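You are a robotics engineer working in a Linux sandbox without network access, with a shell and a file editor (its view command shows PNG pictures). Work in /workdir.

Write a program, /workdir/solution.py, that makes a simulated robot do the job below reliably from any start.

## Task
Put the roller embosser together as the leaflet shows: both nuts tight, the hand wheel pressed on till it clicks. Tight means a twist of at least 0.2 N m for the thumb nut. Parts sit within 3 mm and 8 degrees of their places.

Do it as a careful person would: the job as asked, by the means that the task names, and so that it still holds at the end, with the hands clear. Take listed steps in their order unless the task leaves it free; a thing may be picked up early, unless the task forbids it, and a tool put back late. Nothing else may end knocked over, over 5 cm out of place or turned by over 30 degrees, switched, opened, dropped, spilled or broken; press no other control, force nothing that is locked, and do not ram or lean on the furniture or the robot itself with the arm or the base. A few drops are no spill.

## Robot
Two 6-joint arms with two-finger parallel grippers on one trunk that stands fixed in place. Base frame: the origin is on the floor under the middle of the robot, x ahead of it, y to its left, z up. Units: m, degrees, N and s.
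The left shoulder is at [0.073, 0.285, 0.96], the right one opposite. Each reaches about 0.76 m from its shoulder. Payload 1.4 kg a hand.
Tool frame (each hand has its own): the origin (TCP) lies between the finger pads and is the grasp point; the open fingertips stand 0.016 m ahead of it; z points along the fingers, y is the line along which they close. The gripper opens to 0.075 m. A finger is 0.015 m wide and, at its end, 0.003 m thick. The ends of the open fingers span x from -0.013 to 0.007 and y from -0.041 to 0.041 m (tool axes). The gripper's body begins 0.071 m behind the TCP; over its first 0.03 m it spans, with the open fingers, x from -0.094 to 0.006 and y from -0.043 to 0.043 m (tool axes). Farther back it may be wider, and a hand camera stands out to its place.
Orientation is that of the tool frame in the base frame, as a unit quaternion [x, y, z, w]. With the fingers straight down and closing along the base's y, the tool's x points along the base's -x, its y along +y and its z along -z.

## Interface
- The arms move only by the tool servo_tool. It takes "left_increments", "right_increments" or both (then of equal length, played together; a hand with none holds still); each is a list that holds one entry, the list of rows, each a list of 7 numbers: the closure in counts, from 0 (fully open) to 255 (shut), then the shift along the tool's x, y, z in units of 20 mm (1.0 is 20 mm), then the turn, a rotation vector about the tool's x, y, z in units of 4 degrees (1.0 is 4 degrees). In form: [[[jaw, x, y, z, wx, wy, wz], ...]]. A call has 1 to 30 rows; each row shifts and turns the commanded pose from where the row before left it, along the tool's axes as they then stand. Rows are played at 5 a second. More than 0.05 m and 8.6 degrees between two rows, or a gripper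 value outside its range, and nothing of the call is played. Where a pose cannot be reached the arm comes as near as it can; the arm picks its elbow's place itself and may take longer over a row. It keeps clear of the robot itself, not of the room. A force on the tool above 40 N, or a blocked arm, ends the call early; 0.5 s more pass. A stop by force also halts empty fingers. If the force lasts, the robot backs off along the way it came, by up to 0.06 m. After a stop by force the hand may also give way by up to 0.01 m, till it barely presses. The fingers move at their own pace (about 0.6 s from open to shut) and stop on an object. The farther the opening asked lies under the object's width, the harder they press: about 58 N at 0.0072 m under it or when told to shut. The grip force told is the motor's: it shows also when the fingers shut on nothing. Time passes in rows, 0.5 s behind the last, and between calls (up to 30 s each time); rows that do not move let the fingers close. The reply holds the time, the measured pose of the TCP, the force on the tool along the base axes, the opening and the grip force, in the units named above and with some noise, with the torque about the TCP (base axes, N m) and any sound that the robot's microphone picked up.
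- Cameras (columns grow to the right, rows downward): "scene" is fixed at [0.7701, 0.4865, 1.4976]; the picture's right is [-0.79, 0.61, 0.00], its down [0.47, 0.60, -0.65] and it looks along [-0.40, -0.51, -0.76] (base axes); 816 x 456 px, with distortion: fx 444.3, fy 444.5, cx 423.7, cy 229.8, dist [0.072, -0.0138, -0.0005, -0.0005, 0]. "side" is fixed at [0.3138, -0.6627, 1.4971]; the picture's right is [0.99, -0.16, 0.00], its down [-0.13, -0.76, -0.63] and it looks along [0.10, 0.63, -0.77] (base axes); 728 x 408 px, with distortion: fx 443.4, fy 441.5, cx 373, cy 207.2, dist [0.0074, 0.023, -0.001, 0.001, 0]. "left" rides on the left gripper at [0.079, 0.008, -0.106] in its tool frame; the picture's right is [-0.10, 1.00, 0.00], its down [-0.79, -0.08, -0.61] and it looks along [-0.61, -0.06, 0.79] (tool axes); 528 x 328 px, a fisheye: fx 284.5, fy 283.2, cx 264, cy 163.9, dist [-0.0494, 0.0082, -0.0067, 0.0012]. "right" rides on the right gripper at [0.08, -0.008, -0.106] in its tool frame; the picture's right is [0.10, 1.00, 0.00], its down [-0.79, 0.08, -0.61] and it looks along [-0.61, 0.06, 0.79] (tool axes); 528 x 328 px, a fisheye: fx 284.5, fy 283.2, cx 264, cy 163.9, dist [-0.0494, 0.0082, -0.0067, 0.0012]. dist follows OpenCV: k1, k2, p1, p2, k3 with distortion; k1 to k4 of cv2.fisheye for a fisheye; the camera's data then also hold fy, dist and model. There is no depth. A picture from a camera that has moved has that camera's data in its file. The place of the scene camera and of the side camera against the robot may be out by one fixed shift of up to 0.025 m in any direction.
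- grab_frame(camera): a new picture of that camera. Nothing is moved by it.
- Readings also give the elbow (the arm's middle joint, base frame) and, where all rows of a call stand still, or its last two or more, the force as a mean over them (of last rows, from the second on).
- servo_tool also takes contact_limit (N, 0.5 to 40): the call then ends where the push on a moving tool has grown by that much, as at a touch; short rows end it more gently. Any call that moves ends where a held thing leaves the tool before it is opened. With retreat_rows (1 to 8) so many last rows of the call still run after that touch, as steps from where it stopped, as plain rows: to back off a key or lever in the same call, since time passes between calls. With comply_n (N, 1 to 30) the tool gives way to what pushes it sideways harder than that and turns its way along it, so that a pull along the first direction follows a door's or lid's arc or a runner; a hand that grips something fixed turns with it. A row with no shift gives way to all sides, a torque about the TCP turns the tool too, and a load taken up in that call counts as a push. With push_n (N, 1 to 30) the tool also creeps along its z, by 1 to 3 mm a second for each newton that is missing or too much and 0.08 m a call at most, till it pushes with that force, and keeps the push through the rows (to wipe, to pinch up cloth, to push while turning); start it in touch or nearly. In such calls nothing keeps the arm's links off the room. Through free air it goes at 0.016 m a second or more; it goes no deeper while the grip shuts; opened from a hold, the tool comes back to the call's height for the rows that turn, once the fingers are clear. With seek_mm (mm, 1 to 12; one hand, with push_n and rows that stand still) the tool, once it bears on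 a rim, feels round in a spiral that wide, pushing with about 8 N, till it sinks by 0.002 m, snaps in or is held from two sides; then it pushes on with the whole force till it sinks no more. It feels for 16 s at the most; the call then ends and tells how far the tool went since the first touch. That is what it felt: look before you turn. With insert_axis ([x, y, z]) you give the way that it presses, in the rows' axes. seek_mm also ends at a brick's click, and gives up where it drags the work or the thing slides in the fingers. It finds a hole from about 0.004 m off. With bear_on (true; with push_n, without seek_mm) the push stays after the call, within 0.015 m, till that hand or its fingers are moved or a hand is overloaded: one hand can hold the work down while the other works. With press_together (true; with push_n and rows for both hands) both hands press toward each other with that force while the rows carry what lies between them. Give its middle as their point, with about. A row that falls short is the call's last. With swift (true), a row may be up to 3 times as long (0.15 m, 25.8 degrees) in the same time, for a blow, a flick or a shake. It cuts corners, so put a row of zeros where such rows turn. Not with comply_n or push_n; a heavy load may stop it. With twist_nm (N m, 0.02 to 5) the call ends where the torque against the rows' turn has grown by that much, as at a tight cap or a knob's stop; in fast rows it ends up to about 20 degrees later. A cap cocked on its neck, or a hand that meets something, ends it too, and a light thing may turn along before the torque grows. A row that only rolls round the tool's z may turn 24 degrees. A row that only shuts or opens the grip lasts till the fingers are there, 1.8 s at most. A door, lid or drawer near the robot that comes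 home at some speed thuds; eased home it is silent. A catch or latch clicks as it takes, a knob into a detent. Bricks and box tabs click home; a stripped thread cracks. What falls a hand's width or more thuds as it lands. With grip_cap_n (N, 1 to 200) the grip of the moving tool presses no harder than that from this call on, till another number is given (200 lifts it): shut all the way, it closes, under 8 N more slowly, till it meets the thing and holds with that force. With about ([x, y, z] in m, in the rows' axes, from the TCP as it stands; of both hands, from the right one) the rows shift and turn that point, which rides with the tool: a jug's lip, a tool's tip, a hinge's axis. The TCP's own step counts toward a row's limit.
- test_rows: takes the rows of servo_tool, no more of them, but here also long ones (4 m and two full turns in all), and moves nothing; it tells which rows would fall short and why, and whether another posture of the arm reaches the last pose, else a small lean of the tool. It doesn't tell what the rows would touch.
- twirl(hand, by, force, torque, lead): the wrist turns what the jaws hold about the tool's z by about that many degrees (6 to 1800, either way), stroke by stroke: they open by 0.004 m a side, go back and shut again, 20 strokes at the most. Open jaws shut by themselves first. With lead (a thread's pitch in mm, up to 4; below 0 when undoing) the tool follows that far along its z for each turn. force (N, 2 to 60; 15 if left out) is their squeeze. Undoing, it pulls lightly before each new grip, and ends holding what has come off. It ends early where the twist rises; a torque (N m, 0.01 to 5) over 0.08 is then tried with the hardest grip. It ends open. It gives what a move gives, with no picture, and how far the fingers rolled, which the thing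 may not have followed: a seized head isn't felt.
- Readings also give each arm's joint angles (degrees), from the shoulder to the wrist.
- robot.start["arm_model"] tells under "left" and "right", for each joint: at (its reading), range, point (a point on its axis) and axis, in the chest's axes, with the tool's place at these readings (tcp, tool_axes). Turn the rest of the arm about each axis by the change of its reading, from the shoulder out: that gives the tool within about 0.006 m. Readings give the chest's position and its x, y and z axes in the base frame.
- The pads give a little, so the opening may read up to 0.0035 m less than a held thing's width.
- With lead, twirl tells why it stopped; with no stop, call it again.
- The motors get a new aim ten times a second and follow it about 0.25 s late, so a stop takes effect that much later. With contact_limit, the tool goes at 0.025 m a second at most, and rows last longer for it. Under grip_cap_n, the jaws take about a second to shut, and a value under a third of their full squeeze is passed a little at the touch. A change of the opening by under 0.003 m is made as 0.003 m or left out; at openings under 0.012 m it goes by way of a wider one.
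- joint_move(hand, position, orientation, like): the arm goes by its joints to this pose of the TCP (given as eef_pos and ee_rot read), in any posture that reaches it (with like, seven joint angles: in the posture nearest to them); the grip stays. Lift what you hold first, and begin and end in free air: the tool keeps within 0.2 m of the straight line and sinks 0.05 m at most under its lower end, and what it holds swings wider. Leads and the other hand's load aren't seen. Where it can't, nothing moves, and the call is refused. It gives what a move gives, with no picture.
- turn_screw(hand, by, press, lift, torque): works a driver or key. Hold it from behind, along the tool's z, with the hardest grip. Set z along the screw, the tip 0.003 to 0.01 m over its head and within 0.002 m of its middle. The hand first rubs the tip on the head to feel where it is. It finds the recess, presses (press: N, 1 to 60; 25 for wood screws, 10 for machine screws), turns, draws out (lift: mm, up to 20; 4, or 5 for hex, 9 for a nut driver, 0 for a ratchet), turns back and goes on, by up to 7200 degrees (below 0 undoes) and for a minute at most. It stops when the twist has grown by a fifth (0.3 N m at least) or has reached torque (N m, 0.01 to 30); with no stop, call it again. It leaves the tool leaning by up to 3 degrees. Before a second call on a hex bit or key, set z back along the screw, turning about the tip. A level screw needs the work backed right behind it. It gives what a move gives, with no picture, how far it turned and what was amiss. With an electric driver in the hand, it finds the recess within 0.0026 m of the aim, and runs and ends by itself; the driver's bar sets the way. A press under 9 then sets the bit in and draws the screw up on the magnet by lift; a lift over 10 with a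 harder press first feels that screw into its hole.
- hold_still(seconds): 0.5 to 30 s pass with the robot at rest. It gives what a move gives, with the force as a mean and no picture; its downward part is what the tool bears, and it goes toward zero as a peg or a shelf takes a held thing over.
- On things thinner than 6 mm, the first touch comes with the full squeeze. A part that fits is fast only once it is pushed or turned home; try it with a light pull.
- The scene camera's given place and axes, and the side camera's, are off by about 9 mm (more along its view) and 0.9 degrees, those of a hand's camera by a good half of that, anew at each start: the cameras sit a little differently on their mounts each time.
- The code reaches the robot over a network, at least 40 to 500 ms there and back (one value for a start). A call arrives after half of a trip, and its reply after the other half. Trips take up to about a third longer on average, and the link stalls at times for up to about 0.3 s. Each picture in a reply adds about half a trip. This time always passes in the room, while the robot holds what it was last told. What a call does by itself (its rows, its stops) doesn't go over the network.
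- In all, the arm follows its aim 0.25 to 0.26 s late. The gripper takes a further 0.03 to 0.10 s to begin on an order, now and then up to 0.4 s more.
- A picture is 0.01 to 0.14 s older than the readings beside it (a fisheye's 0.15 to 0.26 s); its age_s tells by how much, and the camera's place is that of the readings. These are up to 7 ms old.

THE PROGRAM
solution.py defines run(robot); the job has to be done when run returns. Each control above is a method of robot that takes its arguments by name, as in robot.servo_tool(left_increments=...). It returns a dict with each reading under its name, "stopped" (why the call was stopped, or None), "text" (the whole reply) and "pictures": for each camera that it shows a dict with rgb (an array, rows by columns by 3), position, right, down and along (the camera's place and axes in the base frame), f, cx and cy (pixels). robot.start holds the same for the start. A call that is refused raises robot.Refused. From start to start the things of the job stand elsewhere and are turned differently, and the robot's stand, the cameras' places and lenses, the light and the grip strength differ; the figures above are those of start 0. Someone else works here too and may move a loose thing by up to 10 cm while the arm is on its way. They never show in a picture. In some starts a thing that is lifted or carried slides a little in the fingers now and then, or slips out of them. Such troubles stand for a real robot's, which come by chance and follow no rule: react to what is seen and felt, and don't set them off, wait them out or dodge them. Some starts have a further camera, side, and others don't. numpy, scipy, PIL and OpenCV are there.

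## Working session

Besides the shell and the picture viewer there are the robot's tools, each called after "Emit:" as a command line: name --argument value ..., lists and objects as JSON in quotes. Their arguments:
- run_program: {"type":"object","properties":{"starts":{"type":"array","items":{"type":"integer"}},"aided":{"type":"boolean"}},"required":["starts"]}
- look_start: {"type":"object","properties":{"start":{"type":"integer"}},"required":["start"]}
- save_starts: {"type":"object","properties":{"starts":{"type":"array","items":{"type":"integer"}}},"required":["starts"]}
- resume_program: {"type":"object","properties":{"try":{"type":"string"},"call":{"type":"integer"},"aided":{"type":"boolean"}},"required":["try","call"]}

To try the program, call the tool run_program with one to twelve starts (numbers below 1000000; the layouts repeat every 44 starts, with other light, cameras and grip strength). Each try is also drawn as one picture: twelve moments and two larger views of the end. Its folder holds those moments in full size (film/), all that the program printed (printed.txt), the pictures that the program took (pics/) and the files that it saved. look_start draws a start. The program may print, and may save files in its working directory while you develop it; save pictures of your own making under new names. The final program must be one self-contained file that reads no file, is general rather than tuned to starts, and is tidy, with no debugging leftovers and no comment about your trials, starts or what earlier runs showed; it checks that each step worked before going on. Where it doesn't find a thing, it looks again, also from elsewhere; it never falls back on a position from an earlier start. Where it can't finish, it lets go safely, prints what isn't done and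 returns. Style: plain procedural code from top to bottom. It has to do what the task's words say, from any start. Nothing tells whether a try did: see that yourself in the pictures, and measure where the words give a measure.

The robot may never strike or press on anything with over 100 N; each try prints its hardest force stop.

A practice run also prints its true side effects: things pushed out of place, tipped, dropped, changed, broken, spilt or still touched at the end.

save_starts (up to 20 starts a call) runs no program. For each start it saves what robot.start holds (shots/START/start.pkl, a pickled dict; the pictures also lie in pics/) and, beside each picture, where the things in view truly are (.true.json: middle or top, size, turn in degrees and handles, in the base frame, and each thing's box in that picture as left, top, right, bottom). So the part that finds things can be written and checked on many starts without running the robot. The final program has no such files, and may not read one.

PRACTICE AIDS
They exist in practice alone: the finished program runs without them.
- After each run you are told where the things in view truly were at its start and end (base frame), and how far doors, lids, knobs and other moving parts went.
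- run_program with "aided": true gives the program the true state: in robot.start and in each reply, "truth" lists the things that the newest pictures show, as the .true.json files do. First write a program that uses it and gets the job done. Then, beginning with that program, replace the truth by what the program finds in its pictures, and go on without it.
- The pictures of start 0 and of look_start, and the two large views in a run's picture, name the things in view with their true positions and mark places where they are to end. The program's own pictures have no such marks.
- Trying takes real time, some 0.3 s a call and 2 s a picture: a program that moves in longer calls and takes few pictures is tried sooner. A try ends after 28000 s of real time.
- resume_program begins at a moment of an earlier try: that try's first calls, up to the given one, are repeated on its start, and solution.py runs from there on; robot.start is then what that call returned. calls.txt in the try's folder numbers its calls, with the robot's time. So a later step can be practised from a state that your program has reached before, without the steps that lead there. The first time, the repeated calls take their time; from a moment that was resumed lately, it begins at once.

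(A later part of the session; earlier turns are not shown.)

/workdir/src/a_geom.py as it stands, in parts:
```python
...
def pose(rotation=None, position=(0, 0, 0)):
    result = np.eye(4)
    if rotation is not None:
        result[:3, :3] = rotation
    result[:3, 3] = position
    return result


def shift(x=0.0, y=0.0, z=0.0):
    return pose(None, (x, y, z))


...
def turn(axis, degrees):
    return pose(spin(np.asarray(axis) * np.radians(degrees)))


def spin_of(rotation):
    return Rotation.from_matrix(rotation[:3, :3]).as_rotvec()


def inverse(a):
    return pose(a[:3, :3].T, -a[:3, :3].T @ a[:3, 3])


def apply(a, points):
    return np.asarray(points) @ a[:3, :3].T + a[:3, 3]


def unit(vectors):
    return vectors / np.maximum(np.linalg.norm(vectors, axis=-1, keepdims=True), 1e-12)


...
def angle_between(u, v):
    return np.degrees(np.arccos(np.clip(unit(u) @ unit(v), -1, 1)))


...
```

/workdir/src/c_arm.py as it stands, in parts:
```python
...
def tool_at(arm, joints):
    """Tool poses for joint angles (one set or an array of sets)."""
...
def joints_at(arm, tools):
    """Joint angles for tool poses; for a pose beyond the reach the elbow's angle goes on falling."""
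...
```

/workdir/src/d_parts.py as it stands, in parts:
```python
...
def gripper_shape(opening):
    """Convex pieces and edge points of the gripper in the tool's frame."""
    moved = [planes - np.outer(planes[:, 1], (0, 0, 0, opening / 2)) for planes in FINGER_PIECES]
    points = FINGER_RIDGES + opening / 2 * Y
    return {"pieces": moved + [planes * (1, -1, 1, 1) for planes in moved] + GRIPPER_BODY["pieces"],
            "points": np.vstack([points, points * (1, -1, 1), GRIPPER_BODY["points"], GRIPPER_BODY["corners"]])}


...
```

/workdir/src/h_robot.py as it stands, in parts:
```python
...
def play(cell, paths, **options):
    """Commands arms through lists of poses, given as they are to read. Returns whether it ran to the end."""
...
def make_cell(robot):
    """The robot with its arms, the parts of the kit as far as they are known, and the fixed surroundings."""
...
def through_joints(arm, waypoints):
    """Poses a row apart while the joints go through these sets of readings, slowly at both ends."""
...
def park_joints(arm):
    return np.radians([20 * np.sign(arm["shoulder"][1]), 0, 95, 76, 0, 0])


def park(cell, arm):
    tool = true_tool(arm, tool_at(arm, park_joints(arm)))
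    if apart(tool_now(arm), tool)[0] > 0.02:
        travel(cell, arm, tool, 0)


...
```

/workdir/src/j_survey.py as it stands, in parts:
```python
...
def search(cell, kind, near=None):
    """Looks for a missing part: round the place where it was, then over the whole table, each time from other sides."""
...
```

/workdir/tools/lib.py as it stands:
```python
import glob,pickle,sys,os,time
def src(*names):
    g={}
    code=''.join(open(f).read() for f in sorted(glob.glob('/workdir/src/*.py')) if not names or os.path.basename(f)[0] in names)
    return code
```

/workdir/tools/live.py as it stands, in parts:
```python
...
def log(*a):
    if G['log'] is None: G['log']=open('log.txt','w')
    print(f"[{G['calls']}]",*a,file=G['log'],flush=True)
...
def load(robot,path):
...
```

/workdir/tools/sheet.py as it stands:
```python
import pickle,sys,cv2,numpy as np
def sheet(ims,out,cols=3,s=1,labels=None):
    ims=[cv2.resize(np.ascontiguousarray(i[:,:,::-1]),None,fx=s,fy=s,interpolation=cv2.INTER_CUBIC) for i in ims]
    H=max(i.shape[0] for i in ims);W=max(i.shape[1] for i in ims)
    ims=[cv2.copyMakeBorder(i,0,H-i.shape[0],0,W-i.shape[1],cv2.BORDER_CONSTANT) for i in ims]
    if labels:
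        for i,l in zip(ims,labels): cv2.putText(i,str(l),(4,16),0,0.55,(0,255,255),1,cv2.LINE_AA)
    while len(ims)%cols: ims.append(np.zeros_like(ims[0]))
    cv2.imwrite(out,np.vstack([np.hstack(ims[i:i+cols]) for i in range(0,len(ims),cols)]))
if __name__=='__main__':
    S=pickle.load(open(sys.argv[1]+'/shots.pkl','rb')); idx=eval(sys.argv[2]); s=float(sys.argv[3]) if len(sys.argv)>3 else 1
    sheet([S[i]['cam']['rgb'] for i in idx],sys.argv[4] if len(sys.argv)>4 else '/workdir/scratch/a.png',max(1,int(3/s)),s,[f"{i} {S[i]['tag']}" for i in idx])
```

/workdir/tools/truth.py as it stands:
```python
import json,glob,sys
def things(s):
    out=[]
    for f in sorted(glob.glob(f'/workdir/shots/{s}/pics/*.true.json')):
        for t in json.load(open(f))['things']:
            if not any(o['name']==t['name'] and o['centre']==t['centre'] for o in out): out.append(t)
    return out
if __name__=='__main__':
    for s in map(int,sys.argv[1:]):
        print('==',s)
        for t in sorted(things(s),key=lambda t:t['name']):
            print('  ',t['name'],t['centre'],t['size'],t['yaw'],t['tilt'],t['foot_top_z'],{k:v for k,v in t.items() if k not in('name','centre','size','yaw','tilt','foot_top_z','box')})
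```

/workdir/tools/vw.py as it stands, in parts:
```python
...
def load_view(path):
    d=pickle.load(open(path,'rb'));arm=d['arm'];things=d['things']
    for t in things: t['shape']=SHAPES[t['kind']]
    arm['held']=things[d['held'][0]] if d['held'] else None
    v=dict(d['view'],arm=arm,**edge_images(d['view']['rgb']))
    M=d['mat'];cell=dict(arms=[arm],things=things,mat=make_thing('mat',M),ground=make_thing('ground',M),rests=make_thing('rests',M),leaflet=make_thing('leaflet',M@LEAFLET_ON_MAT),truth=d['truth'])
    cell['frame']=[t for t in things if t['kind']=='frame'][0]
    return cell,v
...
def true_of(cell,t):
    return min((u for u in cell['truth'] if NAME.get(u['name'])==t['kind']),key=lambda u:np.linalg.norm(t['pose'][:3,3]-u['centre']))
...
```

```bash
cd /workdir; cat runs/030_start8/log.txt runs/030_start2/log.txt | cut -c1-420
```

```text
[0] start 8
[0] every row is in reach ['stopped', 'text', 'every row is in reach', 'truth', 'pictures']
[0] left 0 [array([-78.81,  37.14,  84.78,  66.65,  29.85,  66.64]), array([-76.84,  37.99,  89.67,  59.88,  30.21,  68.81]), array([-74.5 ,  39.79,  94.27,  52.22,  30.6 ,  71.43]), array([-72.09,  42.38,  97.79,  44.79,  30.95,  74.13])] [array([247.83, -42.32, 898.71]), array([260.56, -34.62, 872.79]), array([275.45, -25.63, 842.59]), array([290.37, -16.64, 812.42])] 
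 [[ 0.71  0.52  0.47  0.29]
 [ 0.47 -0.85  0.23 -0.02]
 [ 0.52  0.06 -0.85  0.81]
 [ 0.    0.    0.    1.  ]]
[0] left hand would fall short: row 1, 3, 4 (row 1: joint 4 at its end (1 is at the shoulder); short by 0.072 m and 98.0 degrees; no clear posture reaches the last pose from here; it does with the tool turned by [-8.0, 13.0, -1.0] degrees about the base axes)
[0] left 1 [array([-83.23,  45.06,  79.83,  71.66,  37.65,  58.91]), array([-80.83,  45.2 ,  85.21,  64.47,  38.4 ,  61.7 ]), array([-77.92,  46.16,  90.34,  56.28,  39.22,  65.17]), array([-74.9 ,  47.89,  94.38,  48.25,  39.97,  68.83])] [array([233.94, -50.3 , 887.15]), array([250.36, -40.34, 864.25]), array([269.54, -28.69, 837.57]), array([288.77, -17.01, 810.95])] 
 [[ 0.63  0.52  0.58  0.29]
 [ 0.42 -0.85  0.3  -0.02]
 [ 0.65  0.06 -0.75  0.81]
 [ 0.    0.    0.    1.  ]]
[0] left hand would fall short: row 1, 2, 3, 4 (row 1: joint 4 at its end (1 is at the shoulder); short by 0.101 m and 120.0 degrees; no clear posture reaches the last pose from here; it does with the tool turned by [-16.0, 26.0, -2.0] degrees about the base axes)
[0] left 2 [array([-73.95,  31.7 ,  88.35,  62.77,  21.11,  73.3 ]), array([-72.56,  33.16,  92.83,  56.35,  21.24,  74.76]), array([-70.91,  35.65,  97.  ,  49.1 ,  21.38,  76.49]), array([-69.25,  38.94, 100.07,  42.13,  21.5 ,  78.24])] [array([259.78, -35.51, 900.96]), array([268.42, -30.34, 872.82]), array([278.53, -24.32, 840.02]), array([288.66, -18.32, 807.24])] 
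 [[ 0.78  0.52  0.34  0.29]
 [ 0.51 -0.85  0.15 -0.02]
 [ 0.36  0.06 -0.93  0.81]
 [ 0.    0.    0.    1.  ]]
[0] left hand would fall short: row 3, 4 (row 3: the arm would meet the robot's body; short by 0.009 m and 0.0 degrees; no clear posture reaches the last pose from here; it does with the tool turned by [12.0, 8.0, 5.0] degrees about the base axes)
[0] start 2
[0] every row is in reach ['stopped', 'text', 'every row is in reach', 'truth', 'pictures']
[0] left [ 0.48 -0.06  0.85] 22
[0] [[-45.    56.24  47.29  56.63  23.22 -50.56]
 [-44.37  52.1   55.4   48.46  19.56 -39.8 ]
 [-43.6   49.23  61.01  42.36  15.19 -29.45]
 [-42.72  47.31  64.79  38.06  10.3  -19.46]
 [-41.76  46.18  67.03  35.45   5.03  -9.75]
 [-40.76  45.76  67.87  34.45  -0.42  -0.18]
 [-39.75  46.04  67.35  35.05  -5.9    9.39]
 [-38.78  47.02  65.44  37.27 -11.23  19.08]
 [-37.88  48.77  62.03  41.17 -16.23  29.03]
 [-37.09  51.42  56.87  46.85 -20.73  39.34]
 [-36.43  55.24  49.4   54.54 -24.58  50.07]]
[0] every row is in reach
[0] right [ 0.48 -0.06  0.85] 37
[0] [[ 30.43  54.21  49.77  77.61  11.89 -87.46]
 [ 30.4   54.18  49.82  75.79  11.7  -77.32]
 [ 30.33  54.16  49.87  74.04  11.23 -67.26]
 [ 30.21  54.14  49.91  72.4   10.47 -57.27]
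 [ 30.06  54.14  49.95  70.93   9.46 -47.36]
 [ 29.88  54.14  49.98  69.67   8.23 -37.54]
 [ 29.67  54.15  50.    68.66   6.83 -27.8 ]
 [ 29.44  54.16  50.02  67.91   5.28 -18.13]
 [ 29.19  54.17  50.02  67.45   3.64  -8.5 ]
 [ 28.94  54.17  50.02  67.29   1.96   1.1 ]
 [ 28.68  54.17  50.02  67.42   0.27  10.7 ]
 [ 28.44  54.17  50.02  67.85  -1.38  20.32]
 [ 28.2   54.16  50.01  68.57  -2.93  29.98]
 [ 27.99  54.15  49.99  69.56  -4.36  39.71]
 [ 27.8   54.15  49.96  70.79  -5.6   49.5 ]
 [ 27.65  54.15  49.93  72.23  -6.63  59.38]
 [ 27.53  54.17  49.88  73.85  -7.42  69.35]
 [ 27.45  54.19  49.84  75.59  -7.93  79.39]
 [ 27.42  54.21  49.79  77.4   -8.15  89.49]]
[0] every row is in reach
```

```bash
cd /workdir; tail -n 25 runs/022_start32/log.txt | cut -c1-330; tail -n 8 runs/021_start32/log.txt | cut -c1-330; tail -n 8 runs/022_start32/calls.txt
```

```text
[45]    r2.7 [-0.72  1.17  5.81  0.43  0.33 -0.02] [2.0, -1.7, 4.9]
[46]    r3.9 [-0.81  1.51  5.79  0.66  0.25  0.14] [0.1, -1.9, 3.9]
[47]    r5.1 [-0.61  1.19  5.76  0.58  0.33 -0.02] [3.7, -2.3, 4.3]
[48]    r6.3 [-0.09  0.55  6.01  0.5   0.4  -0.02] [5.5, -3.7, 3.4]
[49]    r7.5 [-0.95  0.77  5.9   0.58  0.64  0.15] [1.2, -2.7, 4.8]
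[50]    r8.7 [-1.06  0.97  5.81  0.59  0.64 -0.01] [2.5, -2.6, 4.0]
[52] PLAN thumb nut left cost 9 moves 1 rise 0.0
[54] hover 0.70 [ 0.08  0.12  0.4  -0.    0.    0.27] beyond [-0.5   1.58 -0.78  0.32 -0.02 -0.03]
[59] 0.0244 [ 0.  0. 12.]
[59] entry 0.010500000000000079
[61] look F0.63 P0.61/223 slip [ 1.91  0.08 -0.17  0.27  0.44 -0.  ] at [ 0.41 -2.35 20.84 -0.76 -0.09 -0.09] true [(array([ 1. , -2.5, 21.5]), 1)]
[63] False [(array([ 0., 17., 98.]), 0, -90.0, [95, 101])]
[63] SAVED nut0
[64]    r0.0 [ 0.01  1.04 17.54  0.13 -0.2  -0.2 ] [0.7, 0.7, -0.3]
[65]    r0.0 [-0.51 -0.01 13.49  0.02 -0.18 -0.2 ] [-0.7, -0.3, 0.5]
[66]    r0.0 [-0.6  -0.14  9.09  0.   -0.29 -0.2 ] [4.8, -1.4, -0.4]
[67]    r0.0 [-0.28 -0.56  6.35  0.26 -0.11 -0.19] [2.1, -0.8, 1.2]
[68] look F0.59 P0.58/224 slip [ 1.84  0.1  -0.17  0.26  0.3  -0.  ] at [-0.52 -0.79  6.52  0.43 -0.11 -0.12] true [(array([-0. , -0.5,  6.5]), 0)]
[68] True [(array([-80.,  -4., 112.]), 0, -69.0, [107, 117])]
[68]  lag [-0.85  0.59  0.44 -0.13  0.   -0.11] F [2.1, -0.8, 1.2] T [-0.19, 0.08, -0.01] w 0.0244 
[68] SAVED nut1
[69] time_s: 165.5 | fingers rolled: 103.0 | strokes: 5
[70] [(array([-80.,  -4., 112.]), 0, -168.0, [107, 117])]
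[71] time_s: 231.8 | fingers rolled: 3.0 | strokes: 3
[72] [(array([-80.,  -4., 112.]), 0, 179.0, [107, 117])]
right_elbow: [0.0749, -0.305, 1.224]
chest position: [0.0001, 0.0001, 0.9601]
chest axes: [[1.0, 0.0, 0.0], [0.0, 1.0, 0.0], [0.0, 0.0, 1.0]]
heard: thud
fingers rolled: 100.0
strokes: 2
stopped: the grip shut on nothing
[407] []
65 93.4 s servo_tool
66 94.5 s servo_tool
67 95.4 s servo_tool
68 95.6 s grab_frame
69 165.5 s twirl
70 165.7 s grab_frame
71 231.8 s twirl
72 232.0 s grab_frame
```

```bash
cd /workdir; for s in 5 7; do echo == $s; awk '/==== SEAT 13/{p=1} p' runs/029_start$s/log.txt | cut -c1-205 | awk '/SAVED wheel/{n++} n<1' ; done
```

```text
== 5
[510] ==== SEAT 13 feed plate t=836
[510] PLAN feed t=836 cpu 0.1 right cost 17 moves 1 rise 0.0 open 17 w 3 skew 0
[513] hover True 0.73 [ 0.25  0.49 -0.48 -0.06  0.22 -0.07] match 0.83 beyond [-0.16  0.11  0.06  0.03  0.   -0.07]
[520] take True w 1.6 [1.37 0.   1.14 0.   0.19 0.  ]
[522] look F0.45 [-0.23  0.54 -0.11] P0.19/754 slip [ 0.1   0.89 -0.04 -2.72 -0.25 -0.76] at [ 7.63 -0.09 31.85 -0.79 -3.06  2.28] true [(array([ 5.9,  0.4, 41.5]), 12)]
[525] look F0.44 [0.86 0.36 0.34] P0.79/258 slip [-0.95  0.27 -1.12 -2.22 -2.04  1.44] at [-2.65  0.52  8.75 -1.59  0.76 -2.88] true [(array([-1.9, -0.4, 10.5]), 1)]
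[528] look F0.48 [ 0.17 -0.41 -0.08] P0.74/353 slip [-1.21  0.2  -0.17 -1.12 -0.62  0.99] at [-2.05  0.7  10.61  1.89  1.75 -0.05] true [(array([-1.9, -0.4, 11.5]), 4)]
[531]    r1  -3.5 [-1.24  2.6  11.95  0.87  0.4   0.25] [-2.3, -2.1, -0.7]
[532]    r1  -3.5 [ 0.23 -0.89 10.53  0.63  0.37  0.27] [-1.1, -1.9, 0.9]
[533]    r1  -3.5 [ 0.31 -0.69  9.07  0.55  0.17  0.44] [0.8, 0.7, 1.5]
[534]    r1  -3.5 [ 0.66 -0.69  8.87  0.55  0.17  0.44] [1.1, 1.5, 3.7]
[535]    r8   0.0 [ 0.29 -1.08  8.91  0.45  0.2   0.44] [1.8, 2.1, 2.2]
[536]    r8   0.0 [ 0.15 -1.16  8.66  0.26  0.42  0.67] [2.2, 1.7, 2.1]
[536]   enter 8.0 -> 8.7
[538] look F0.44 [ 1.64 -0.57  0.14] P0.79/260 slip [-0.93 -0.07  1.29  0.51  0.06  0.35] at [-0.55  0.86  8.35  1.28  2.32 -0.01] true [(array([-0.5, -0.2,  8.5]), 3)]
[541]    r1  -3.5 [-1.29  1.73 11.21  0.22  0.03 -0.15] [-2.1, -1.9, 0.4]
[542]    r1  -3.5 [-1.53  0.36 10.45 -0.18 -0.06  0.01] [-3.0, -3.6, 0.6]
[543]    r1  -3.5 [-1.5  -0.39 10.55 -0.4  -0.03 -0.21] [6.2, 7.3, 1.5]
[544]    r8   0.0 [-0.31 -2.44 10.55 -1.01 -0.06 -0.16] [1.9, 1.3, 0.6]
[545]    r8   0.0 [-1.32 -4.4  10.19 -1.28 -0.22 -0.13] [-3.0, -2.2, 0.8]
[545]   enter 8.7 -> 10.2
[547]    r1  -3.5 [ 0.18  0.89 18.46  0.96  0.08  0.01] [-2.0, -3.5, -0.6]
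[548]    r1  -3.5 [-0.02 -0.41 15.21  1.06  0.04  0.02] [-3.3, -3.0, -1.1]
[549]    r1  -3.5 [-0.2  -0.56 11.68  1.2   0.11  0.  ] [-0.5, -0.8, 0.1]
[550]    r1  -3.5 [ 0.54 -2.52 10.04  0.86  0.11  0.01] [0.0, 0.3, 0.3]
[551]    r1  -3.5 [ 0.15 -2.9   9.84  0.82 -0.02 -0.08] [0.9, -0.2, 0.9]
[552]    r8   0.0 [ 1.02 -4.61  9.87  0.07 -0.13 -0.01] [1.7, 1.6, 2.3]
[553]    r8   0.0 [ 1.11 -5.85  9.87 -0.2   0.22  0.08] [2.9, 2.6, 1.8]
[553]   enter 10.2 -> 9.9
[555]    r1  -3.5 [ 0.83  3.9  14.41  1.03 -0.04  0.14] [-1.8, -2.1, -0.9]
[556]    r1  -3.5 [ 0.37  2.3  10.44  1.28 -0.01  0.13] [-3.2, -1.6, 0.0]
[557]    r1  -3.5 [ 1.23  1.43  8.63  1.14 -0.08  0.15] [-1.2, -0.9, 0.2]
[558]    r1  -3.5 [ 1.53  1.59  6.64  1.14 -0.09  0.04] [0.1, 1.0, 0.9]
[558]   enter 10.2 -> 6.6
[559]    r1 -12.6 [ 0.57  1.16  1.76  1.13 -0.12 -0.07] [-5.7, -4.8, 3.7]
[560]    r8   0.0 [ 1.81  1.49  2.21  1.1  -0.2   0.06] [-1.0, 0.5, 4.0]
[560]   slide_down 0.0 -> 2.2
[562] put_in True
[564] look F0.47 [-1.14  0.45 -0.42]
[564] CHECK true [(array([0.9, 0.1, 1.5]), 0)]
[564] SAVED s13
[564] ==== SEAT 14 hand wheel t=902
[564] PLAN wheel t=902 cpu 0.0 right cost 25 moves 1 rise 0.0 open 62 w 48 skew 0
[566] hover True 0.45 [  -0.1     0.62   -0.02   -0.     -0.01 -179.88] match 0.85 beyond [-0.51  0.13 -0.27 -0.14  0.12  0.09]
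[566] PLAN wheel t=910 cpu 0.9 right cost 70 moves 2 rise 0.0 open 28 w 14 skew 0
[568] hover True 0.52 [-2.47 -0.1  -0.35 -0.    0.   -0.52] match 0.69 beyond [ 0.29 -0.9  -0.37 -0.29 -0.09 -0.2 ]
[575] take True w 13.8 [-0.4   0.    0.16  0.   -0.17  0.  ]
[575] SET DOWN
[581] PLAN wheel t=930 cpu 0.0 right cost 14 moves 1 rise 0.0 open 62 w 48 skew 0
[583] hover True 0.66 [ 1.11 -3.22  1.11  0.   -0.   -0.53] match 0.98 beyond [-0.39 -1.32  0.04 -0.12  0.02 -0.04]
[588] take True w 46.5 [-0.88  0.   -0.31  0.   -0.22  0.  ]
[590] look F0.52 [-0.44  1.49  0.26] P0.00/0 slip [ 0.  0. -0.  0.  0.  0.] at [31.03  6.89 -6.14  0.5  -0.16  0.09] true []
[593]    r1  -3.5 [16.73 -1.1   0.01  0.36  0.3  -0.1 ] [3.5, 11.3, -1.0]
[594]    r1  -3.5 [12.85  0.73 -0.17  0.41  0.44 -0.12] [-0.1, 3.3, -0.6]
[595]    r1  -3.5 [11.1   0.05  0.03  0.27  0.24  0.06] [-0.5, 2.0, -0.7]
[595]   enter 14.0 -> 11.1
[596]    r1 -13.1 [ 8.88  0.28  0.88  0.12 -1.38  0.8 ] [1.4, 11.0, -1.9]
[597]    r8   0.0 [ 8.44 -0.64  3.34 -0.02 -1.85  0.79] [-5.7, -9.1, -0.2]
[597]   slide_down 2.0 -> 8.4
[599] NOTE heard: thud
[599] put_in True
[601] look F0.56 [ 0.82 -1.8  -0.3 ]
[601] CHECK true []
== 7
[413] ==== SEAT 13 feed plate t=735
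[413] PLAN feed t=735 cpu 0.1 right cost 17 moves 1 rise 0.0 open 17 w 3 skew 0
[416] hover True 0.69 [ 0.26  0.78 -0.22 -0.01  0.19  0.07] match 0.85 beyond [-0.72 -1.32  0.42 -0.02  0.04 -0.02]
[423] take True w 1.7 [4.08 0.   0.47 0.   0.71 0.  ]
[425] look F0.52 [1.51 0.48 0.04] P0.73/644 slip [-3.43 -0.1   0.68  0.61 -0.1   0.3 ] at [-0.4  -3.02 23.06 -0.42  0.6  -0.13] true [(array([-1.2, -4.4, 21.5]), 0)]
[428]    r1  -3.5 [-0.48 -0.41 12.09  0.01  0.09 -0.12] [-0.5, -0.6, 0.5]
[429]    r1  -3.5 [-0.86 -0.8  11.7  -0.21  0.14 -0.25] [4.2, 5.3, 1.1]
[430]    r1  -3.5 [-0.26 -0.44 11.33 -0.49  0.04 -0.01] [1.0, 1.1, 5.2]
[431]    r8   0.0 [ 0.73 -0.61 11.32 -0.68  0.21 -0.02] [0.4, 0.2, 2.9]
[432]    r8   0.0 [ 1.13 -4.   11.45 -1.32  0.02 -0.22] [2.1, 1.8, 2.5]
[432]   enter 8.0 -> 11.5
[434] look F0.49 [ 0.49 -0.04 -0.18] P0.82/219 slip [-2.69 -0.26  0.64  1.03 -1.89  0.59] at [-1.98  8.69 10.42 -0.27  0.41 -0.23] true [(array([-1.7,  6.4, 10.5]), 2)]
[437]    r1  -3.5 [-0.37  0.83 14.8   0.11  0.15  0.28] [-1.3, -0.6, 1.5]
[438]    r1  -3.5 [-1.29 -0.04 11.77 -0.14  0.1   0.18] [4.4, 5.0, 0.9]
[439]    r1  -3.5 [-0.71  0.26  9.74 -0.26  0.15  0.3 ] [2.1, 2.0, 2.0]
[440]    r1  -3.5 [-0.92  0.18  9.46 -0.25  0.13  0.17] [2.7, 2.7, 5.1]
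[441]    r1  -3.5 [-0.79 -0.01  9.36 -0.25  0.13  0.17] [2.9, 2.4, 5.7]
[442]    r8   0.0 [ 0.43 -3.79  9.91 -0.93 -0.13  0.23] [2.1, 1.7, 2.9]
[443]    r8   0.0 [ 0.32 -4.9   9.59 -1.14 -0.08  0.11] [2.3, 0.9, 2.7]
[443]   enter 11.0 -> 9.6
[445]    r1  -3.5 [-0.78 -0.16 11.6   1.12  0.26  0.02] [-2.8, -2.2, -0.9]
[446]    r1  -3.5 [-0.63 -0.18  9.78  1.12  0.28  0.13] [-0.5, 0.2, 0.1]
[447]    r8   0.0 [ 0.4  -3.53  9.9   0.84  0.11  0.05] [2.2, 3.2, 1.9]
[448]    r8   0.0 [ 0.57 -4.66  9.57  0.55  0.32  0.  ] [2.6, 1.6, 1.3]
[448]   enter 11.0 -> 9.6
[450]    r1  -3.5 [ 0.03  4.41 15.43  1.23  0.19 -0.1 ] [-4.6, -4.3, -0.3]
[451]    r1  -3.5 [ 1.01  2.12 14.87  1.08  0.12 -0.07] [5.3, 4.6, -0.5]
[452]    r8   0.0 [ 1.53  3.42 10.49  1.38 -0.09 -0.05] [3.0, 2.2, 0.1]
[453]    r8   0.0 [ 3.4   0.67 10.76  0.94 -0.29  0.13] [3.1, 1.4, 0.7]
[453]   enter 11.0 -> 10.8
[455] look F0.54 [-0.15 -0.02 -0.4 ] P0.76/599 slip [-3.38 -0.08  1.    0.8  -0.15  0.23] at [-1.31  0.79 21.41  2.47 -0.31  0.93] true [(array([-0.9,  0. , 20.5]), 3)]
[458]    r1  -3.5 [-1.67 -0.48 18.68 -0.15  0.    0.19] [5.4, 5.3, 0.1]
[459]    r1  -3.5 [-1.13 -1.19 16.15 -0.36  0.07  0.17] [1.0, -0.2, 0.3]
[460]    r1  -3.5 [-1.21 -0.58 12.48 -0.15 -0.02  0.08] [-0.6, -1.0, -0.3]
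[461]    r1  -3.5 [-1.78 -1.93 10.93 -0.39 -0.05  0.09] [-0.2, -0.7, 0.4]
[462]    r1  -3.5 [-1.8  -1.91  9.95 -0.5  -0.05 -0.03] [1.5, 2.7, 3.0]
[463]    r1  -3.5 [-1.53 -1.8   9.71 -0.75 -0.06  0.08] [2.3, 2.3, 4.7]
[464]    r8   0.0 [-1.95 -3.47 10.28 -1.23 -0.05 -0.02] [1.2, 2.7, 4.0]
[465]    r8   0.0 [-2.84 -3.92  9.88 -1.44 -0.   -0.14] [-2.4, -2.5, 2.3]
[465]   enter 11.0 -> 9.9
[467] look F0.53 [0.06 0.86 0.7 ] P0.80/338 slip [-3.01  0.04  1.04  1.1  -1.18  0.45] at [-3.09  4.59 15.22 -0.3   0.94 -1.22] true [(array([-2.9,  2.4, 14.5]), 2)]
[469]    r1  -3.5 [ 1.97  0.03 15.77  0.4   0.28 -0.25] [-0.7, -0.9, -0.4]
[470]    r1  -3.5 [ 2.34 -1.12 12.82  0.26  0.21 -0.24] [-0.5, -1.5, 0.7]
[471]    r1  -3.5 [ 1.93 -1.91 11.51  0.12  0.12 -0.33] [3.0, 2.5, 1.7]
[472]    r1  -3.5 [ 2.06 -1.88 11.02  0.15  0.22 -0.35] [2.8, 0.7, 3.3]
[473]    r8   0.0 [ 3.02 -5.32 10.68 -0.53  0.34 -0.25] [0.6, 0.3, 2.4]
[474]    r8   0.0 [ 3.03 -6.9  10.83 -0.9   0.35 -0.23] [2.7, 2.4, 2.4]
[474]   enter 11.0 -> 10.8
[476]    r1  -3.5 [ 0.4   6.09 13.55  1.19 -0.12  0.19] [-8.1, -6.4, 0.1]
[477]    r1  -3.5 [ 0.32  4.25 11.4   1.09 -0.08  0.18] [-8.6, -6.5, -0.9]
[478]    r8   0.0 [-1.53  2.66  8.09  1.15 -0.25 -0.01] [2.4, 2.1, 0.6]
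[478]   enter 11.0 -> 8.1
[479]    r1 -14.1 [-1.55  2.03  4.65  0.66 -0.35 -0.11] [1.3, 1.7, 4.2]
[480]    r8   0.0 [-1.13  2.26  4.73  0.73 -0.47  0.03] [0.6, 1.3, 3.4]
[480]   slide_down 0.0 -> 4.7
[482] put_in True
[484] look F0.59 [-1.46  0.7  -0.3 ]
[484] CHECK true [(array([-0.9,  0. ,  6.5]), 4)]
[484] SAVED s13
[484] ==== SEAT 14 hand wheel t=832
[484] PLAN wheel t=832 cpu 0.0 right cost 21 moves 1 rise 0.0 open 62 w 48 skew 0
[486] hover True 0.73 [-0.    2.04  0.44 -0.    0.    0.05] match 0.99 beyond [-0.11  0.12  0.19  0.06  0.04  0.03]
[493] take True w 46.3 [ 0.1   0.   -1.53  0.   -0.06  0.  ]
[496] look F0.66 [ 1.68 -0.31  0.03] P0.63/353 slip [ 2.11 -0.11 -0.36  0.02 -0.4  -0.08] at [26.42  1.73 -0.07 -0.02 -0.63  0.57] true []
[499]    r1  -3.5 [17.02  0.34 -2.66  0.55  0.4   0.07] [1.2, 3.8, -0.6]
[500]    r1  -3.5 [13.46 -0.33  0.34  0.53  0.42  0.06] [2.8, 9.6, -1.8]
[501]    r1  -3.5 [11.58 -0.9   0.18  0.32  0.33  0.1 ] [0.5, 3.4, 0.1]
[501]   enter 14.0 -> 11.6
[502]    r1 -13.6 [-0.7  -1.03  0.84  0.03  0.15  0.16] [0.2, 4.2, 0.5]
[502]   slide_down 2.0 -> -0.7
[504] put_in True
[506] look F0.55 [ 1.1  -2.47 -0.11]
[506] CHECK true [(array([ 1.3, -1.4, -1. ]), 90)]
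```

```bash
cd /workdir; cat tools/vw.py; python - <<'E'
import pickle
d=pickle.load(open('runs/029_start7/425_feed.view','rb'))
for t in d['truth']: print(t)
E
```

```text
from off import *
def load_view(path):
    d=pickle.load(open(path,'rb'));arm=d['arm'];things=d['things']
    for t in things: t['shape']=SHAPES[t['kind']]
    arm['held']=things[d['held'][0]] if d['held'] else None
    v=dict(d['view'],arm=arm,**edge_images(d['view']['rgb']))
    M=d['mat'];cell=dict(arms=[arm],things=things,mat=make_thing('mat',M),ground=make_thing('ground',M),rests=make_thing('rests',M),leaflet=make_thing('leaflet',M@LEAFLET_ON_MAT),truth=d['truth'])
    cell['frame']=[t for t in things if t['kind']=='frame'][0]
    return cell,v
def nearest(cell,v,kind):
    tool=v['camera']@inverse(v['arm']['mount']);p=apply(tool,(0,0,.05))
    return min((t for t in cell['things'] if t['kind']==kind and not t['seat']),key=lambda t:np.linalg.norm(t['pose'][:3,3]-p))
def true_of(cell,t):
    return min((u for u in cell['truth'] if NAME.get(u['name'])==t['kind']),key=lambda u:np.linalg.norm(t['pose'][:3,3]-u['centre']))
def cut(view,t,things=(),others=None,r=36,s=4):
    u=project(view['lens'],apply(inverse(view['camera']),t['pose'][:3,3][None]))[0]
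    return cv2.getRectSubPix(drawn(view,things,others,s),(2*r*s,2*r*s),(float(u[0]*s),float(u[1]*s)))
def label(im,text):
    im=im.copy();cv2.putText(im,text,(2,12),0,.42,(255,255,0),1,cv2.LINE_AA);return im
def grid(ims,cols,name):
    ims=list(ims);ims+= [0*ims[0]]*(-len(ims)%cols)
    cv2.imwrite(name,np.vstack([np.hstack(ims[i:i+cols]) for i in range(0,len(ims),cols)])[:,:,::-1])
{'name': 'embosser frame', 'centre': [0.383, 0.051, 0.805], 'size': [0.188, 0.125, 0.111], 'yaw': 121.0, 'tilt': 0, 'foot_top_z': [0.749, 0.86]}
{'name': 'half bearing', 'centre': [0.409, -0.027, 0.78], 'size': [0.019, 0.032, 0.014], 'yaw': -59.0, 'tilt': 0, 'foot_top_z': [0.773, 0.787]}
{'name': 'double bearing', 'centre': [0.327, 0.111, 0.802], 'size': [0.019, 0.032, 0.03], 'yaw': -59.0, 'tilt': 0, 'foot_top_z': [0.787, 0.817]}
{'name': 'half bearing', 'centre': [0.409, -0.027, 0.824], 'size': [0.019, 0.032, 0.014], 'yaw': -59.0, 'tilt': 180, 'foot_top_z': [0.817, 0.831]}
{'name': 'spring pad', 'centre': [0.409, -0.027, 0.837], 'size': [0.019, 0.032, 0.012], 'yaw': -59.0, 'tilt': 0, 'foot_top_z': [0.831, 0.843]}
{'name': 'half bearing', 'centre': [0.327, 0.111, 0.78], 'size': [0.019, 0.032, 0.014], 'yaw': -59.0, 'tilt': 0, 'foot_top_z': [0.773, 0.787]}
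{'name': 'double bearing', 'centre': [0.409, -0.027, 0.802], 'size': [0.019, 0.032, 0.03], 'yaw': -59.0, 'tilt': 0, 'foot_top_z': [0.787, 0.817]}
{'name': 'half bearing', 'centre': [0.327, 0.111, 0.824], 'size': [0.019, 0.032, 0.014], 'yaw': -59.0, 'tilt': 180, 'foot_top_z': [0.817, 0.831]}
{'name': 'spring pad', 'centre': [0.327, 0.11, 0.837], 'size': [0.019, 0.032, 0.012], 'yaw': -60.0, 'tilt': 0, 'foot_top_z': [0.831, 0.843]}
{'name': 'rubber roller', 'centre': [0.363, 0.05, 0.786], 'size': [0.03, 0.03, 0.203], 'yaw': -149.0, 'tilt': 90, 'foot_top_z': [0.769, 0.804]}
{'name': 'flower roller', 'centre': [0.368, 0.042, 0.817], 'size': [0.03, 0.03, 0.184], 'yaw': -149.0, 'tilt': 90, 'foot_top_z': [0.799, 0.835]}
{'name': 'top bridge', 'centre': [0.368, 0.042, 0.847], 'size': [0.184, 0.06, 0.006], 'yaw': 121.0, 'tilt': 0, 'foot_top_z': [0.844, 0.85]}
{'name': 'feed plate', 'centre': [0.417, 0.07, 0.822], 'size': [0.132, 0.044, 0.011], 'yaw': -59.0, 'tilt': 0, 'foot_top_z': [0.816, 0.828]}
{'name': 'thumb nut', 'centre': [0.309, 0.1, 0.855], 'size': [0.026, 0.026, 0.01], 'yaw': -3.0, 'tilt': 0, 'foot_top_z': [0.85, 0.86]}
{'name': 'thumb nut', 'centre': [0.427, -0.016, 0.855], 'size': [0.026, 0.026, 0.01], 'yaw': -59.0, 'tilt': 0, 'foot_top_z': [0.85, 0.86]}
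{'name': 'hand wheel', 'centre': [0.476, -0.135, 0.773], 'size': [0.048, 0.048, 0.014], 'yaw': 179.0, 'tilt': 90, 'foot_top_z': [0.748, 0.798]}
```

```bash
cd /workdir; export OMP_NUM_THREADS=1 OPENBLAS_NUM_THREADS=1; cat > scratch/b1.py <<'E'
import sys;sys.path.insert(0,'/workdir/tools')
from vw import *
import glob
for f in sorted(glob.glob('runs/029_start*/*check_wheel.view')):
    d=pickle.load(open(f,'rb'))
    print([ (t['name'],t['centre'],t['foot_top_z'],t['tilt']) for t in d['truth'] if t['name'] in('feed plate','hand wheel')])
rows={}
for f in sorted(glob.glob('runs/02[79]_start*/*.view')):
    k=f.split('/')[-1][4:-5]
    if k not in COUNTS: continue
    cell,v=load_view(f);t=v['arm']['held']
    if t is None or t['support']<0.45 or t['seen']<100: continue
    F=[u for u in cell['truth'] if u['name']=='embosser frame'][0]
    try: u=true_of(cell,t)
    except ValueError: continue
    E=cell['frame']['pose']
    est=apply(inverse(E),t['pose'][:3,3])
    if k=='rubber': est=apply(inverse(E)@t['pose'],np.array([9.5,0,0])*MM)
    Ft=shift(*F['centre'][:2],0.749)@turn(Z,F['yaw'])
    tr=apply(inverse(Ft),u['centre'])
    if np.linalg.norm(est-tr)>0.008: continue
    e=E[:3,:3]@(est-tr);ray=unit(t['pose'][:3,3]-v['camera'][:3,3]);h=unit(ray*(1,1,0))
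    rows.setdefault(k,[]).append(np.r_[e@h,e@np.cross(Z,h),e[2],e@ray]*1000)
    if k in('feed','nut','bridge'): print(f[5:],(est-tr)*1000,rows[k][-1],'%.0f'%angle_between(ray,-Z), 'dz frame %.1f'%(E[2,3]*1000-749))
for k,r in rows.items(): print(k,len(r),np.mean(r,0),np.std(r,0))
E
python scratch/b1.py
```

```text
[('feed plate', [0.405, 0.096, 0.802], [0.797, 0.808], 0), ('hand wheel', [0.011, 0.169, 0.07], [0.036, 0.103], 90)]
[('feed plate', [0.413, 0.068, 0.807], [0.797, 0.816], 4), ('hand wheel', [0.315, 0.133, 0.786], [0.752, 0.82], 90)]
[('feed plate', [0.406, -0.043, 0.802], [0.797, 0.808], 0), ('hand wheel', [0.306, 0.017, 0.786], [0.759, 0.813], 90)]
027_start8/318_bridge.view [ 1.77 -0.48 -0.42] [-1.79  0.4  -0.42 -1.15] 52 dz frame -0.7
027_start8/334_bridge.view [ 1.06 -0.18 -0.26] [-1.07  0.11 -0.26 -0.69] 52 dz frame -0.7
027_start8/358_nut.view [0.61 0.44 0.88] [-0.46  0.6   0.88 -0.98] 34 dz frame -0.7
027_start8/416_nut.view [-1.64  1.83  1.23] [-2.19 -1.11  1.23 -2.25] 34 dz frame -0.7
027_start8/428_nut.view [-0.89  2.81  0.69] [-2.94 -0.23  0.69 -2.19] 33 dz frame -0.7
029_start2/298_bridge.view [ 1.    0.17 -0.13] [-0.99 -0.24 -0.13 -0.56] 42 dz frame -1.0
029_start2/308_bridge.view [ 1.4  -0.59  0.09] [-1.45  0.46  0.09 -1.03] 42 dz frame -1.0
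029_start2/311_bridge.view [1.41 0.07 0.04] [-1.4  -0.16  0.04 -1.01] 45 dz frame -1.0
029_start2/339_nut.view [ 1.96 -0.76  1.79] [-2.07  0.37  1.79 -2.65] 35 dz frame -1.0
029_start5/356_bridge.view [2.18 1.24 0.44] [-2.09 -1.39  0.44 -1.73] 42 dz frame -0.3
029_start5/366_bridge.view [1.9  0.51 0.31] [-1.85 -0.65  0.31 -1.47] 42 dz frame -0.3
029_start5/369_bridge.view [1.77 0.41 0.59] [-1.74 -0.52  0.59 -1.65] 45 dz frame -0.3
029_start5/398_nut.view [-0.22  1.55  1.49] [-0.16  1.56  1.49 -1.32] 34 dz frame -0.3
029_start5/455_nut.view [-0.21  0.48  0.6 ] [-0.52  0.07  0.6  -0.79] 43 dz frame -0.3
029_start5/465_nut.view [-0.02  0.49  0.4 ] [-0.44  0.23  0.4  -0.59] 44 dz frame -0.3
029_start5/525_feed.view [-0.8   0.96 -1.75] [-1.18 -0.4  -1.75  0.21] 50 dz frame -0.3
029_start5/528_feed.view [-0.19  1.13 -0.89] [-1.11  0.3  -0.89 -0.24] 48 dz frame -0.3
029_start5/538_feed.view [-0.09  1.03 -0.15] [-0.97  0.36 -0.15 -0.64] 50 dz frame -0.3
029_start7/289_bridge.view [0.84 0.1  0.13] [-0.83 -0.16  0.13 -0.57] 33 dz frame -0.9
029_start7/309_nut.view [1.79 0.72 1.76] [-1.86 -0.5   1.76 -2.48] 32 dz frame -0.9
029_start7/425_feed.view [0.82 1.41 1.56] [-0.81  1.41  1.56 -1.6 ] 52 dz frame -0.9
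029_start7/434_feed.view [-0.24  2.31 -0.08] [-2.1   1.   -0.08 -1.56] 50 dz frame -0.9
029_start7/455_feed.view [-0.43  0.76  0.91] [-0.88  0.05  0.91 -1.26] 50 dz frame -0.9
029_start7/467_feed.view [-0.15  2.16  0.72] [-1.95  0.94  0.72 -1.97] 51 dz frame -0.9
029_start8/303_bridge.view [ 0.17 -0.34  0.26] [-0.18  0.33  0.26 -0.3 ] 52 dz frame -0.7
029_start8/328_nut.view [0.07 1.51 1.62] [-1.51  0.04  1.62 -2.19] 34 dz frame -0.7
029_start8/385_nut.view [0.09 0.81 0.72] [-0.74  0.33  0.72 -1.01] 35 dz frame -0.7
029_start8/388_nut.view [-0.6   1.2   1.03] [-1.31 -0.28  1.03 -1.59] 35 dz frame -0.7
029_start8/425_feed.view [-0.18 -0.43 -0.69] [ 0.27 -0.38 -0.69  0.68] 43 dz frame -0.7
029_start8/428_feed.view [ 0.22 -0.11 -0.83] [ 0.2   0.14 -0.83  0.74] 44 dz frame -0.7
half 11 [-0.27  0.25  0.97 -0.95] [0.64 0.31 0.74 0.91]
rubber 10 [-0.19  0.23  0.15 -0.24] [0.43 0.55 0.58 0.55]
double 17 [-0.23  0.08  1.23 -1.11] [0.57 0.39 0.77 0.68]
flower 9 [-0.26  0.18  0.04 -0.19] [0.42 0.31 0.36 0.41]
pad 7 [-0.87 -0.03  1.35 -1.58] [0.55 0.12 0.41 0.63]
bridge 10 [-1.34 -0.18  0.11 -1.02] [0.55 0.54 0.3  0.46]
nut 11 [-1.29  0.1   1.11 -1.64] [0.86 0.65 0.47 0.7 ]
feed 9 [-0.95  0.38 -0.13 -0.63] [0.76 0.59 0.98 0.97]
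wheel 1 [-1.13  0.63  0.93 -1.34] [0. 0. 0. 0.]
```

```bash
cd /workdir; cat > solution.py <<'E'
import sys; sys.path.insert(0,'/workdir/tools')
from live import *
import re
def long_row(a,b,jaw=0):
    s=inverse(a)@b
    return [jaw]+(s[:3,3]/0.02).tolist()+(np.degrees(spin_of(s))/4).tolist()
def run(robot):
    cell=make_cell(robot);rng=np.random.default_rng(int(abs(robot.start['left_eef_pos'][1])*1e4));out=[]
    for arm in cell['arms']: park(cell,arm) if 0 else None
    play(cell,[(a,through_joints(a,park_joints(a)[None])) for a in cell['arms']])
    n=0
    while n<700:
        arm=cell['arms'][rng.integers(2)];sg=np.sign(arm['shoulder'][1])
        R=(turn(Z,rng.uniform(0,360))@turn(Y,rng.uniform(0,55))@turn(Z,rng.uniform(0,360))@pose(DOWN))[:3,:3]
        p=np.array([rng.uniform(.12,.3),sg*rng.uniform(-.15,.5),rng.uniform(.75,.88)])
        d=unit(np.array([rng.uniform(0,1),0,rng.uniform(0,1)]))
        tools=np.array([pose(R,p+d*s) for s in np.linspace(.15,0,16)])
        j=joints_at(arm,tools)
        if np.degrees(np.minimum(j-JOINT_LOW,JOINT_HIGH-j)).min()<1: continue
        way=list(tool_at(arm,np.linspace(park_joints(arm),j[0],13)[1:]))
        rd=[arm['aim']]+way+list(tools[1:])
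        try: r=robot.test_rows(**{arm['hand']+'_increments':[[long_row(a,b) for a,b in zip(rd,rd[1:])]]})
        except robot.Refused as e: log('refused',e);n+=1;continue
        n+=1;out.append((arm['hand'],arm['shoulder'],np.array(rd[1:]),r['text']))
    pickle.dump(out,open('probe.pkl','wb'))
E
```

```text
(no output)
```

Emit:
run_program --starts '[2]' --aided true

```text
start 2: the program ran to its end; ended at 144 s after 701 calls; force stops 0; side effects: none; picture: runs/031_start2/film.png
truly, at the start (base frame, m): embosser frame middle [0.443, -0.007, 0.805], turned -23.0 degrees; half bearing middle [0.467, -0.367, 0.756], turned 104.0 degrees; double bearing middle [0.344, -0.136, 0.764], turned -26.0 degrees; half bearing middle [0.353, -0.334, 0.756], turned -91.0 degrees; spring pad middle [0.411, -0.235, 0.755], turned -180.0 degrees; half bearing middle [0.398, -0.285, 0.756], turned -32.0 degrees; double bearing middle [0.326, -0.408, 0.755], turned -116.0 degrees; half bearing middle [0.421, -0.173, 0.756], turned -91.0 degrees; spring pad middle [0.386, -0.377, 0.753], turned -15.0 degrees; rubber roller middle [0.376, 0.249, 0.764], turned -1.0 degrees; flower roller middle [0.452, 0.257, 0.764], turned 179.0 degrees; top bridge middle [0.579, 0.272, 0.76], turned 73.0 degrees; feed plate middle [0.564, -0.265, 0.762], turned -91.0 degrees; thumb nut middle [0.523, -0.372, 0.754], turned 168.0 degrees; thumb nut middle [0.576, -0.367, 0.754], turned -149.0 degrees; hand wheel middle [0.491, -0.184, 0.773], turned 179.0 degrees
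truly, at the end (base frame, m): embosser frame middle [0.443, -0.007, 0.805], turned -23.0 degrees; half bearing middle [0.467, -0.367, 0.756], turned 104.0 degrees; double bearing middle [0.344, -0.136, 0.764], turned -26.0 degrees; half bearing middle [0.353, -0.334, 0.756], turned -91.0 degrees; spring pad middle [0.411, -0.235, 0.755], turned -180.0 degrees; half bearing middle [0.398, -0.285, 0.756], turned -32.0 degrees; double bearing middle [0.326, -0.408, 0.755], turned -116.0 degrees; half bearing middle [0.421, -0.173, 0.756], turned -91.0 degrees; spring pad middle [0.386, -0.377, 0.753], turned -15.0 degrees; rubber roller middle [0.376, 0.249, 0.764], turned -1.0 degrees; flower roller middle [0.452, 0.257, 0.764], turned 179.0 degrees; top bridge middle [0.579, 0.272, 0.76], turned 73.0 degrees; feed plate middle [0.564, -0.265, 0.762], turned -91.0 degrees; thumb nut middle [0.523, -0.372, 0.754], turned 168.0 degrees; thumb nut middle [0.576, -0.367, 0.754], turned -149.0 degrees; hand wheel middle [0.491, -0.184, 0.773], turned 179.0 degrees
```

```bash
cd /workdir; export OMP_NUM_THREADS=1 OPENBLAS_NUM_THREADS=1; cat > scratch/b2.py <<'E'
import sys;sys.path.insert(0,'/workdir/tools')
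from off import *
import re,collections
out=pickle.load(open('runs/031_start2/probe.pkl','rb'))
C=collections.Counter();rows=[]
for hand,sh,rd,text in out:
    m=re.search(r'\(row (\d+): ([^;]*); short by ([\d.]+) m and ([\d.]+)',text)
    if not m: C[text[:30]]+=1;rows.append((hand,sh,rd,None,0,''));continue
    k=int(m[1])-1;C[(m[2][:40],k<12)]+=1
    rows.append((hand,sh,rd,k,float(m[3]),m[2]))
print(C)
pickle.dump(rows,open('scratch/probe_rows.pkl','wb'))
g=gripper_shape(0.075)['points']
res=[]
for hand,sh,rd,k,short,why in rows:
    if k is None or k<13 or 'body' not in why: continue
    T=rd[k].copy();T[:3,3]+=unit(rd[k-1][:3,3]-rd[k][:3,3])*min(short,0.01)
    P=apply(T,g);lo=np.array([-100,-450,835])*MM;hi=np.array([163,450,863])*MM
    d=np.linalg.norm(P-np.clip(P,lo,hi),axis=1);i=d.argmin()
    res.append(np.r_[T[:3,3]*1000,d[i]*1000,g[i]*1000,P[i]*1000,short*1000])
res=np.array(res);np.set_printoptions(precision=0,threshold=100000)
print(len(res));print(res[np.argsort(res[:,3])][::8])
E
python scratch/b2.py
```

```text
Counter({'every row is in reach': 355, ("the arm would meet the robot's body", False): 343, ("the arm would meet the robot's body", True): 2})
341
[[ 267.  262.  831.    0.  -94.  -38.  -42.  163.  232.  847.   13.]
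 [ 199.   52.  831.    0.   90.   22.  -92.  150.  172.  847.    9.]
 [ 281.  -16.  862.    0.   74.  -22.  -92.  163.  -35.  858.    8.]
 [ 233.  -16.  830.    0.    6.  -60.  -51.  162.   -2.  861.    6.]
 [ 318.   61.  849.    0.   98.   11. -124.  162.   37.  844.   12.]
 [ 241.   19.  819.    0.  -76.  -38.  -36.  163.   -7.  858.    8.]
 [ 184.  403.  861.    0.    6.   38.   16.  143.  403.  859.    8.]
 [ 239. -360.  800.    0.   60.  -12. -100.  143. -385.  861.    7.]
 [ 242.  -79.  846.    0.  -57.  -53.  -30.  162.  -57.  858.    8.]
 [ 202. -239.  862.    0.    6.  -42.    4.  163. -257.  858.    9.]
 [ 167.   64.  876.    0.    6.  -38.   10.  163.   28.  862.   11.]
 [ 224.   92.  847.    0.    6.   54.  -33.  161.   87.  861.    4.]
 [ 143.   47.  887.    0.   -5.   38.   16.  137.   16.  861.   11.]
 [ 291.   62.  798.    0.   98.   22. -116.  150.   53.  858.   11.]
 [ 246. -105.  803.    0.   90.  -22.  -92.  144.  -44.  858.   10.]
 [ 283.  108.  812.    0.   90.  -22.  -92.  162.   85.  856.   10.]
 [ 189. -434.  887.    0.    6.  -38.   16.  158. -432.  860.   11.]
 [ 250.   -3.  859.    0.   74.   22.  -92.  131.  -19.  856.    6.]
 [ 247. -277.  883.    0.  -94.  -60.  -57.  162. -366.  856.   11.]
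 [ 299.  277.  826.    0.   98.  -11. -124.  159.  343.  860.   11.]
 [ 226.  -42.  857.    0.  -57.  -53.  -30.  158.    6.  858.    7.]
 [ 207.   65.  871.    0.  -23.   44.   -4.  163.   45.  858.    5.]
 [ 216.  -50.  848.    0.    6.  -51.  -24.  162.  -38.  860.    6.]
 [ 225. -431.  829.    0.  -43.  -51.  -24.  162. -419.  858.   11.]
 [ 205. -409.  868.    0.  -13.  -42.    8.  162. -405.  858.   10.]
 [ 197.  431.  767.    0.    8.  -19. -100.  156.  438.  861.    7.]
 [ 173. -305.  878.    0.   -5.   38.   16.  138. -293.  861.    8.]
 [ 167.   40.  855.    0.    6.  -38.   16.  127.   32.  860.    8.]
 [ 200.  146.  860.    0.    6.  -48.  -18.  162.  110.  858.   10.]
 [ 199.  119.  875.    0.    6.  -41.   10.  163.  100.  863.    6.]
 [ 204.  199.  867.    1.   -9.  -41.   12.  163.  213.  864.    7.]
 [ 202.  244.  801.    1.    6.   60.  -54.  164.  278.  863.    7.]
 [ 202. -377.  851.    1.    6.  -45.  -10.  164. -401.  863.    4.]
 [ 259. -127.  799.    2.  -94.   60.  -57.  165.  -61.  850.   10.]
 [ 195. -236.  843.    2.    6.  -48.  -18.  165. -274.  862.    7.]
 [ 233.  189.  807.    3.  -94.  -60.  -57.  166.   96.  858.   10.]
 [ 319.   65.  794.    3.   98.   22. -124.  164.   64.  832.    9.]
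 [ 259.  343.  829.    4.  -74.  -30. -150.  167.  203.  857.    7.]
 [ 186. -133.  802.    5.    6.   48.  -18.  168.  -98.  835.    7.]
 [ 172.   85.  799.    8.    8.   48.  -56.  171.  146.  841.    4.]
 [ 265. -236.  753.   11.  -96.   48.  -89.  174. -199.  853.    9.]
 [ 204.  209.  786.   17.    6.  -48.  -18.  179.  201.  831.    4.]
 [ 198.  378.  768.   28.    6.  -51.  -24.  187.  357.  819.    6.]]
```

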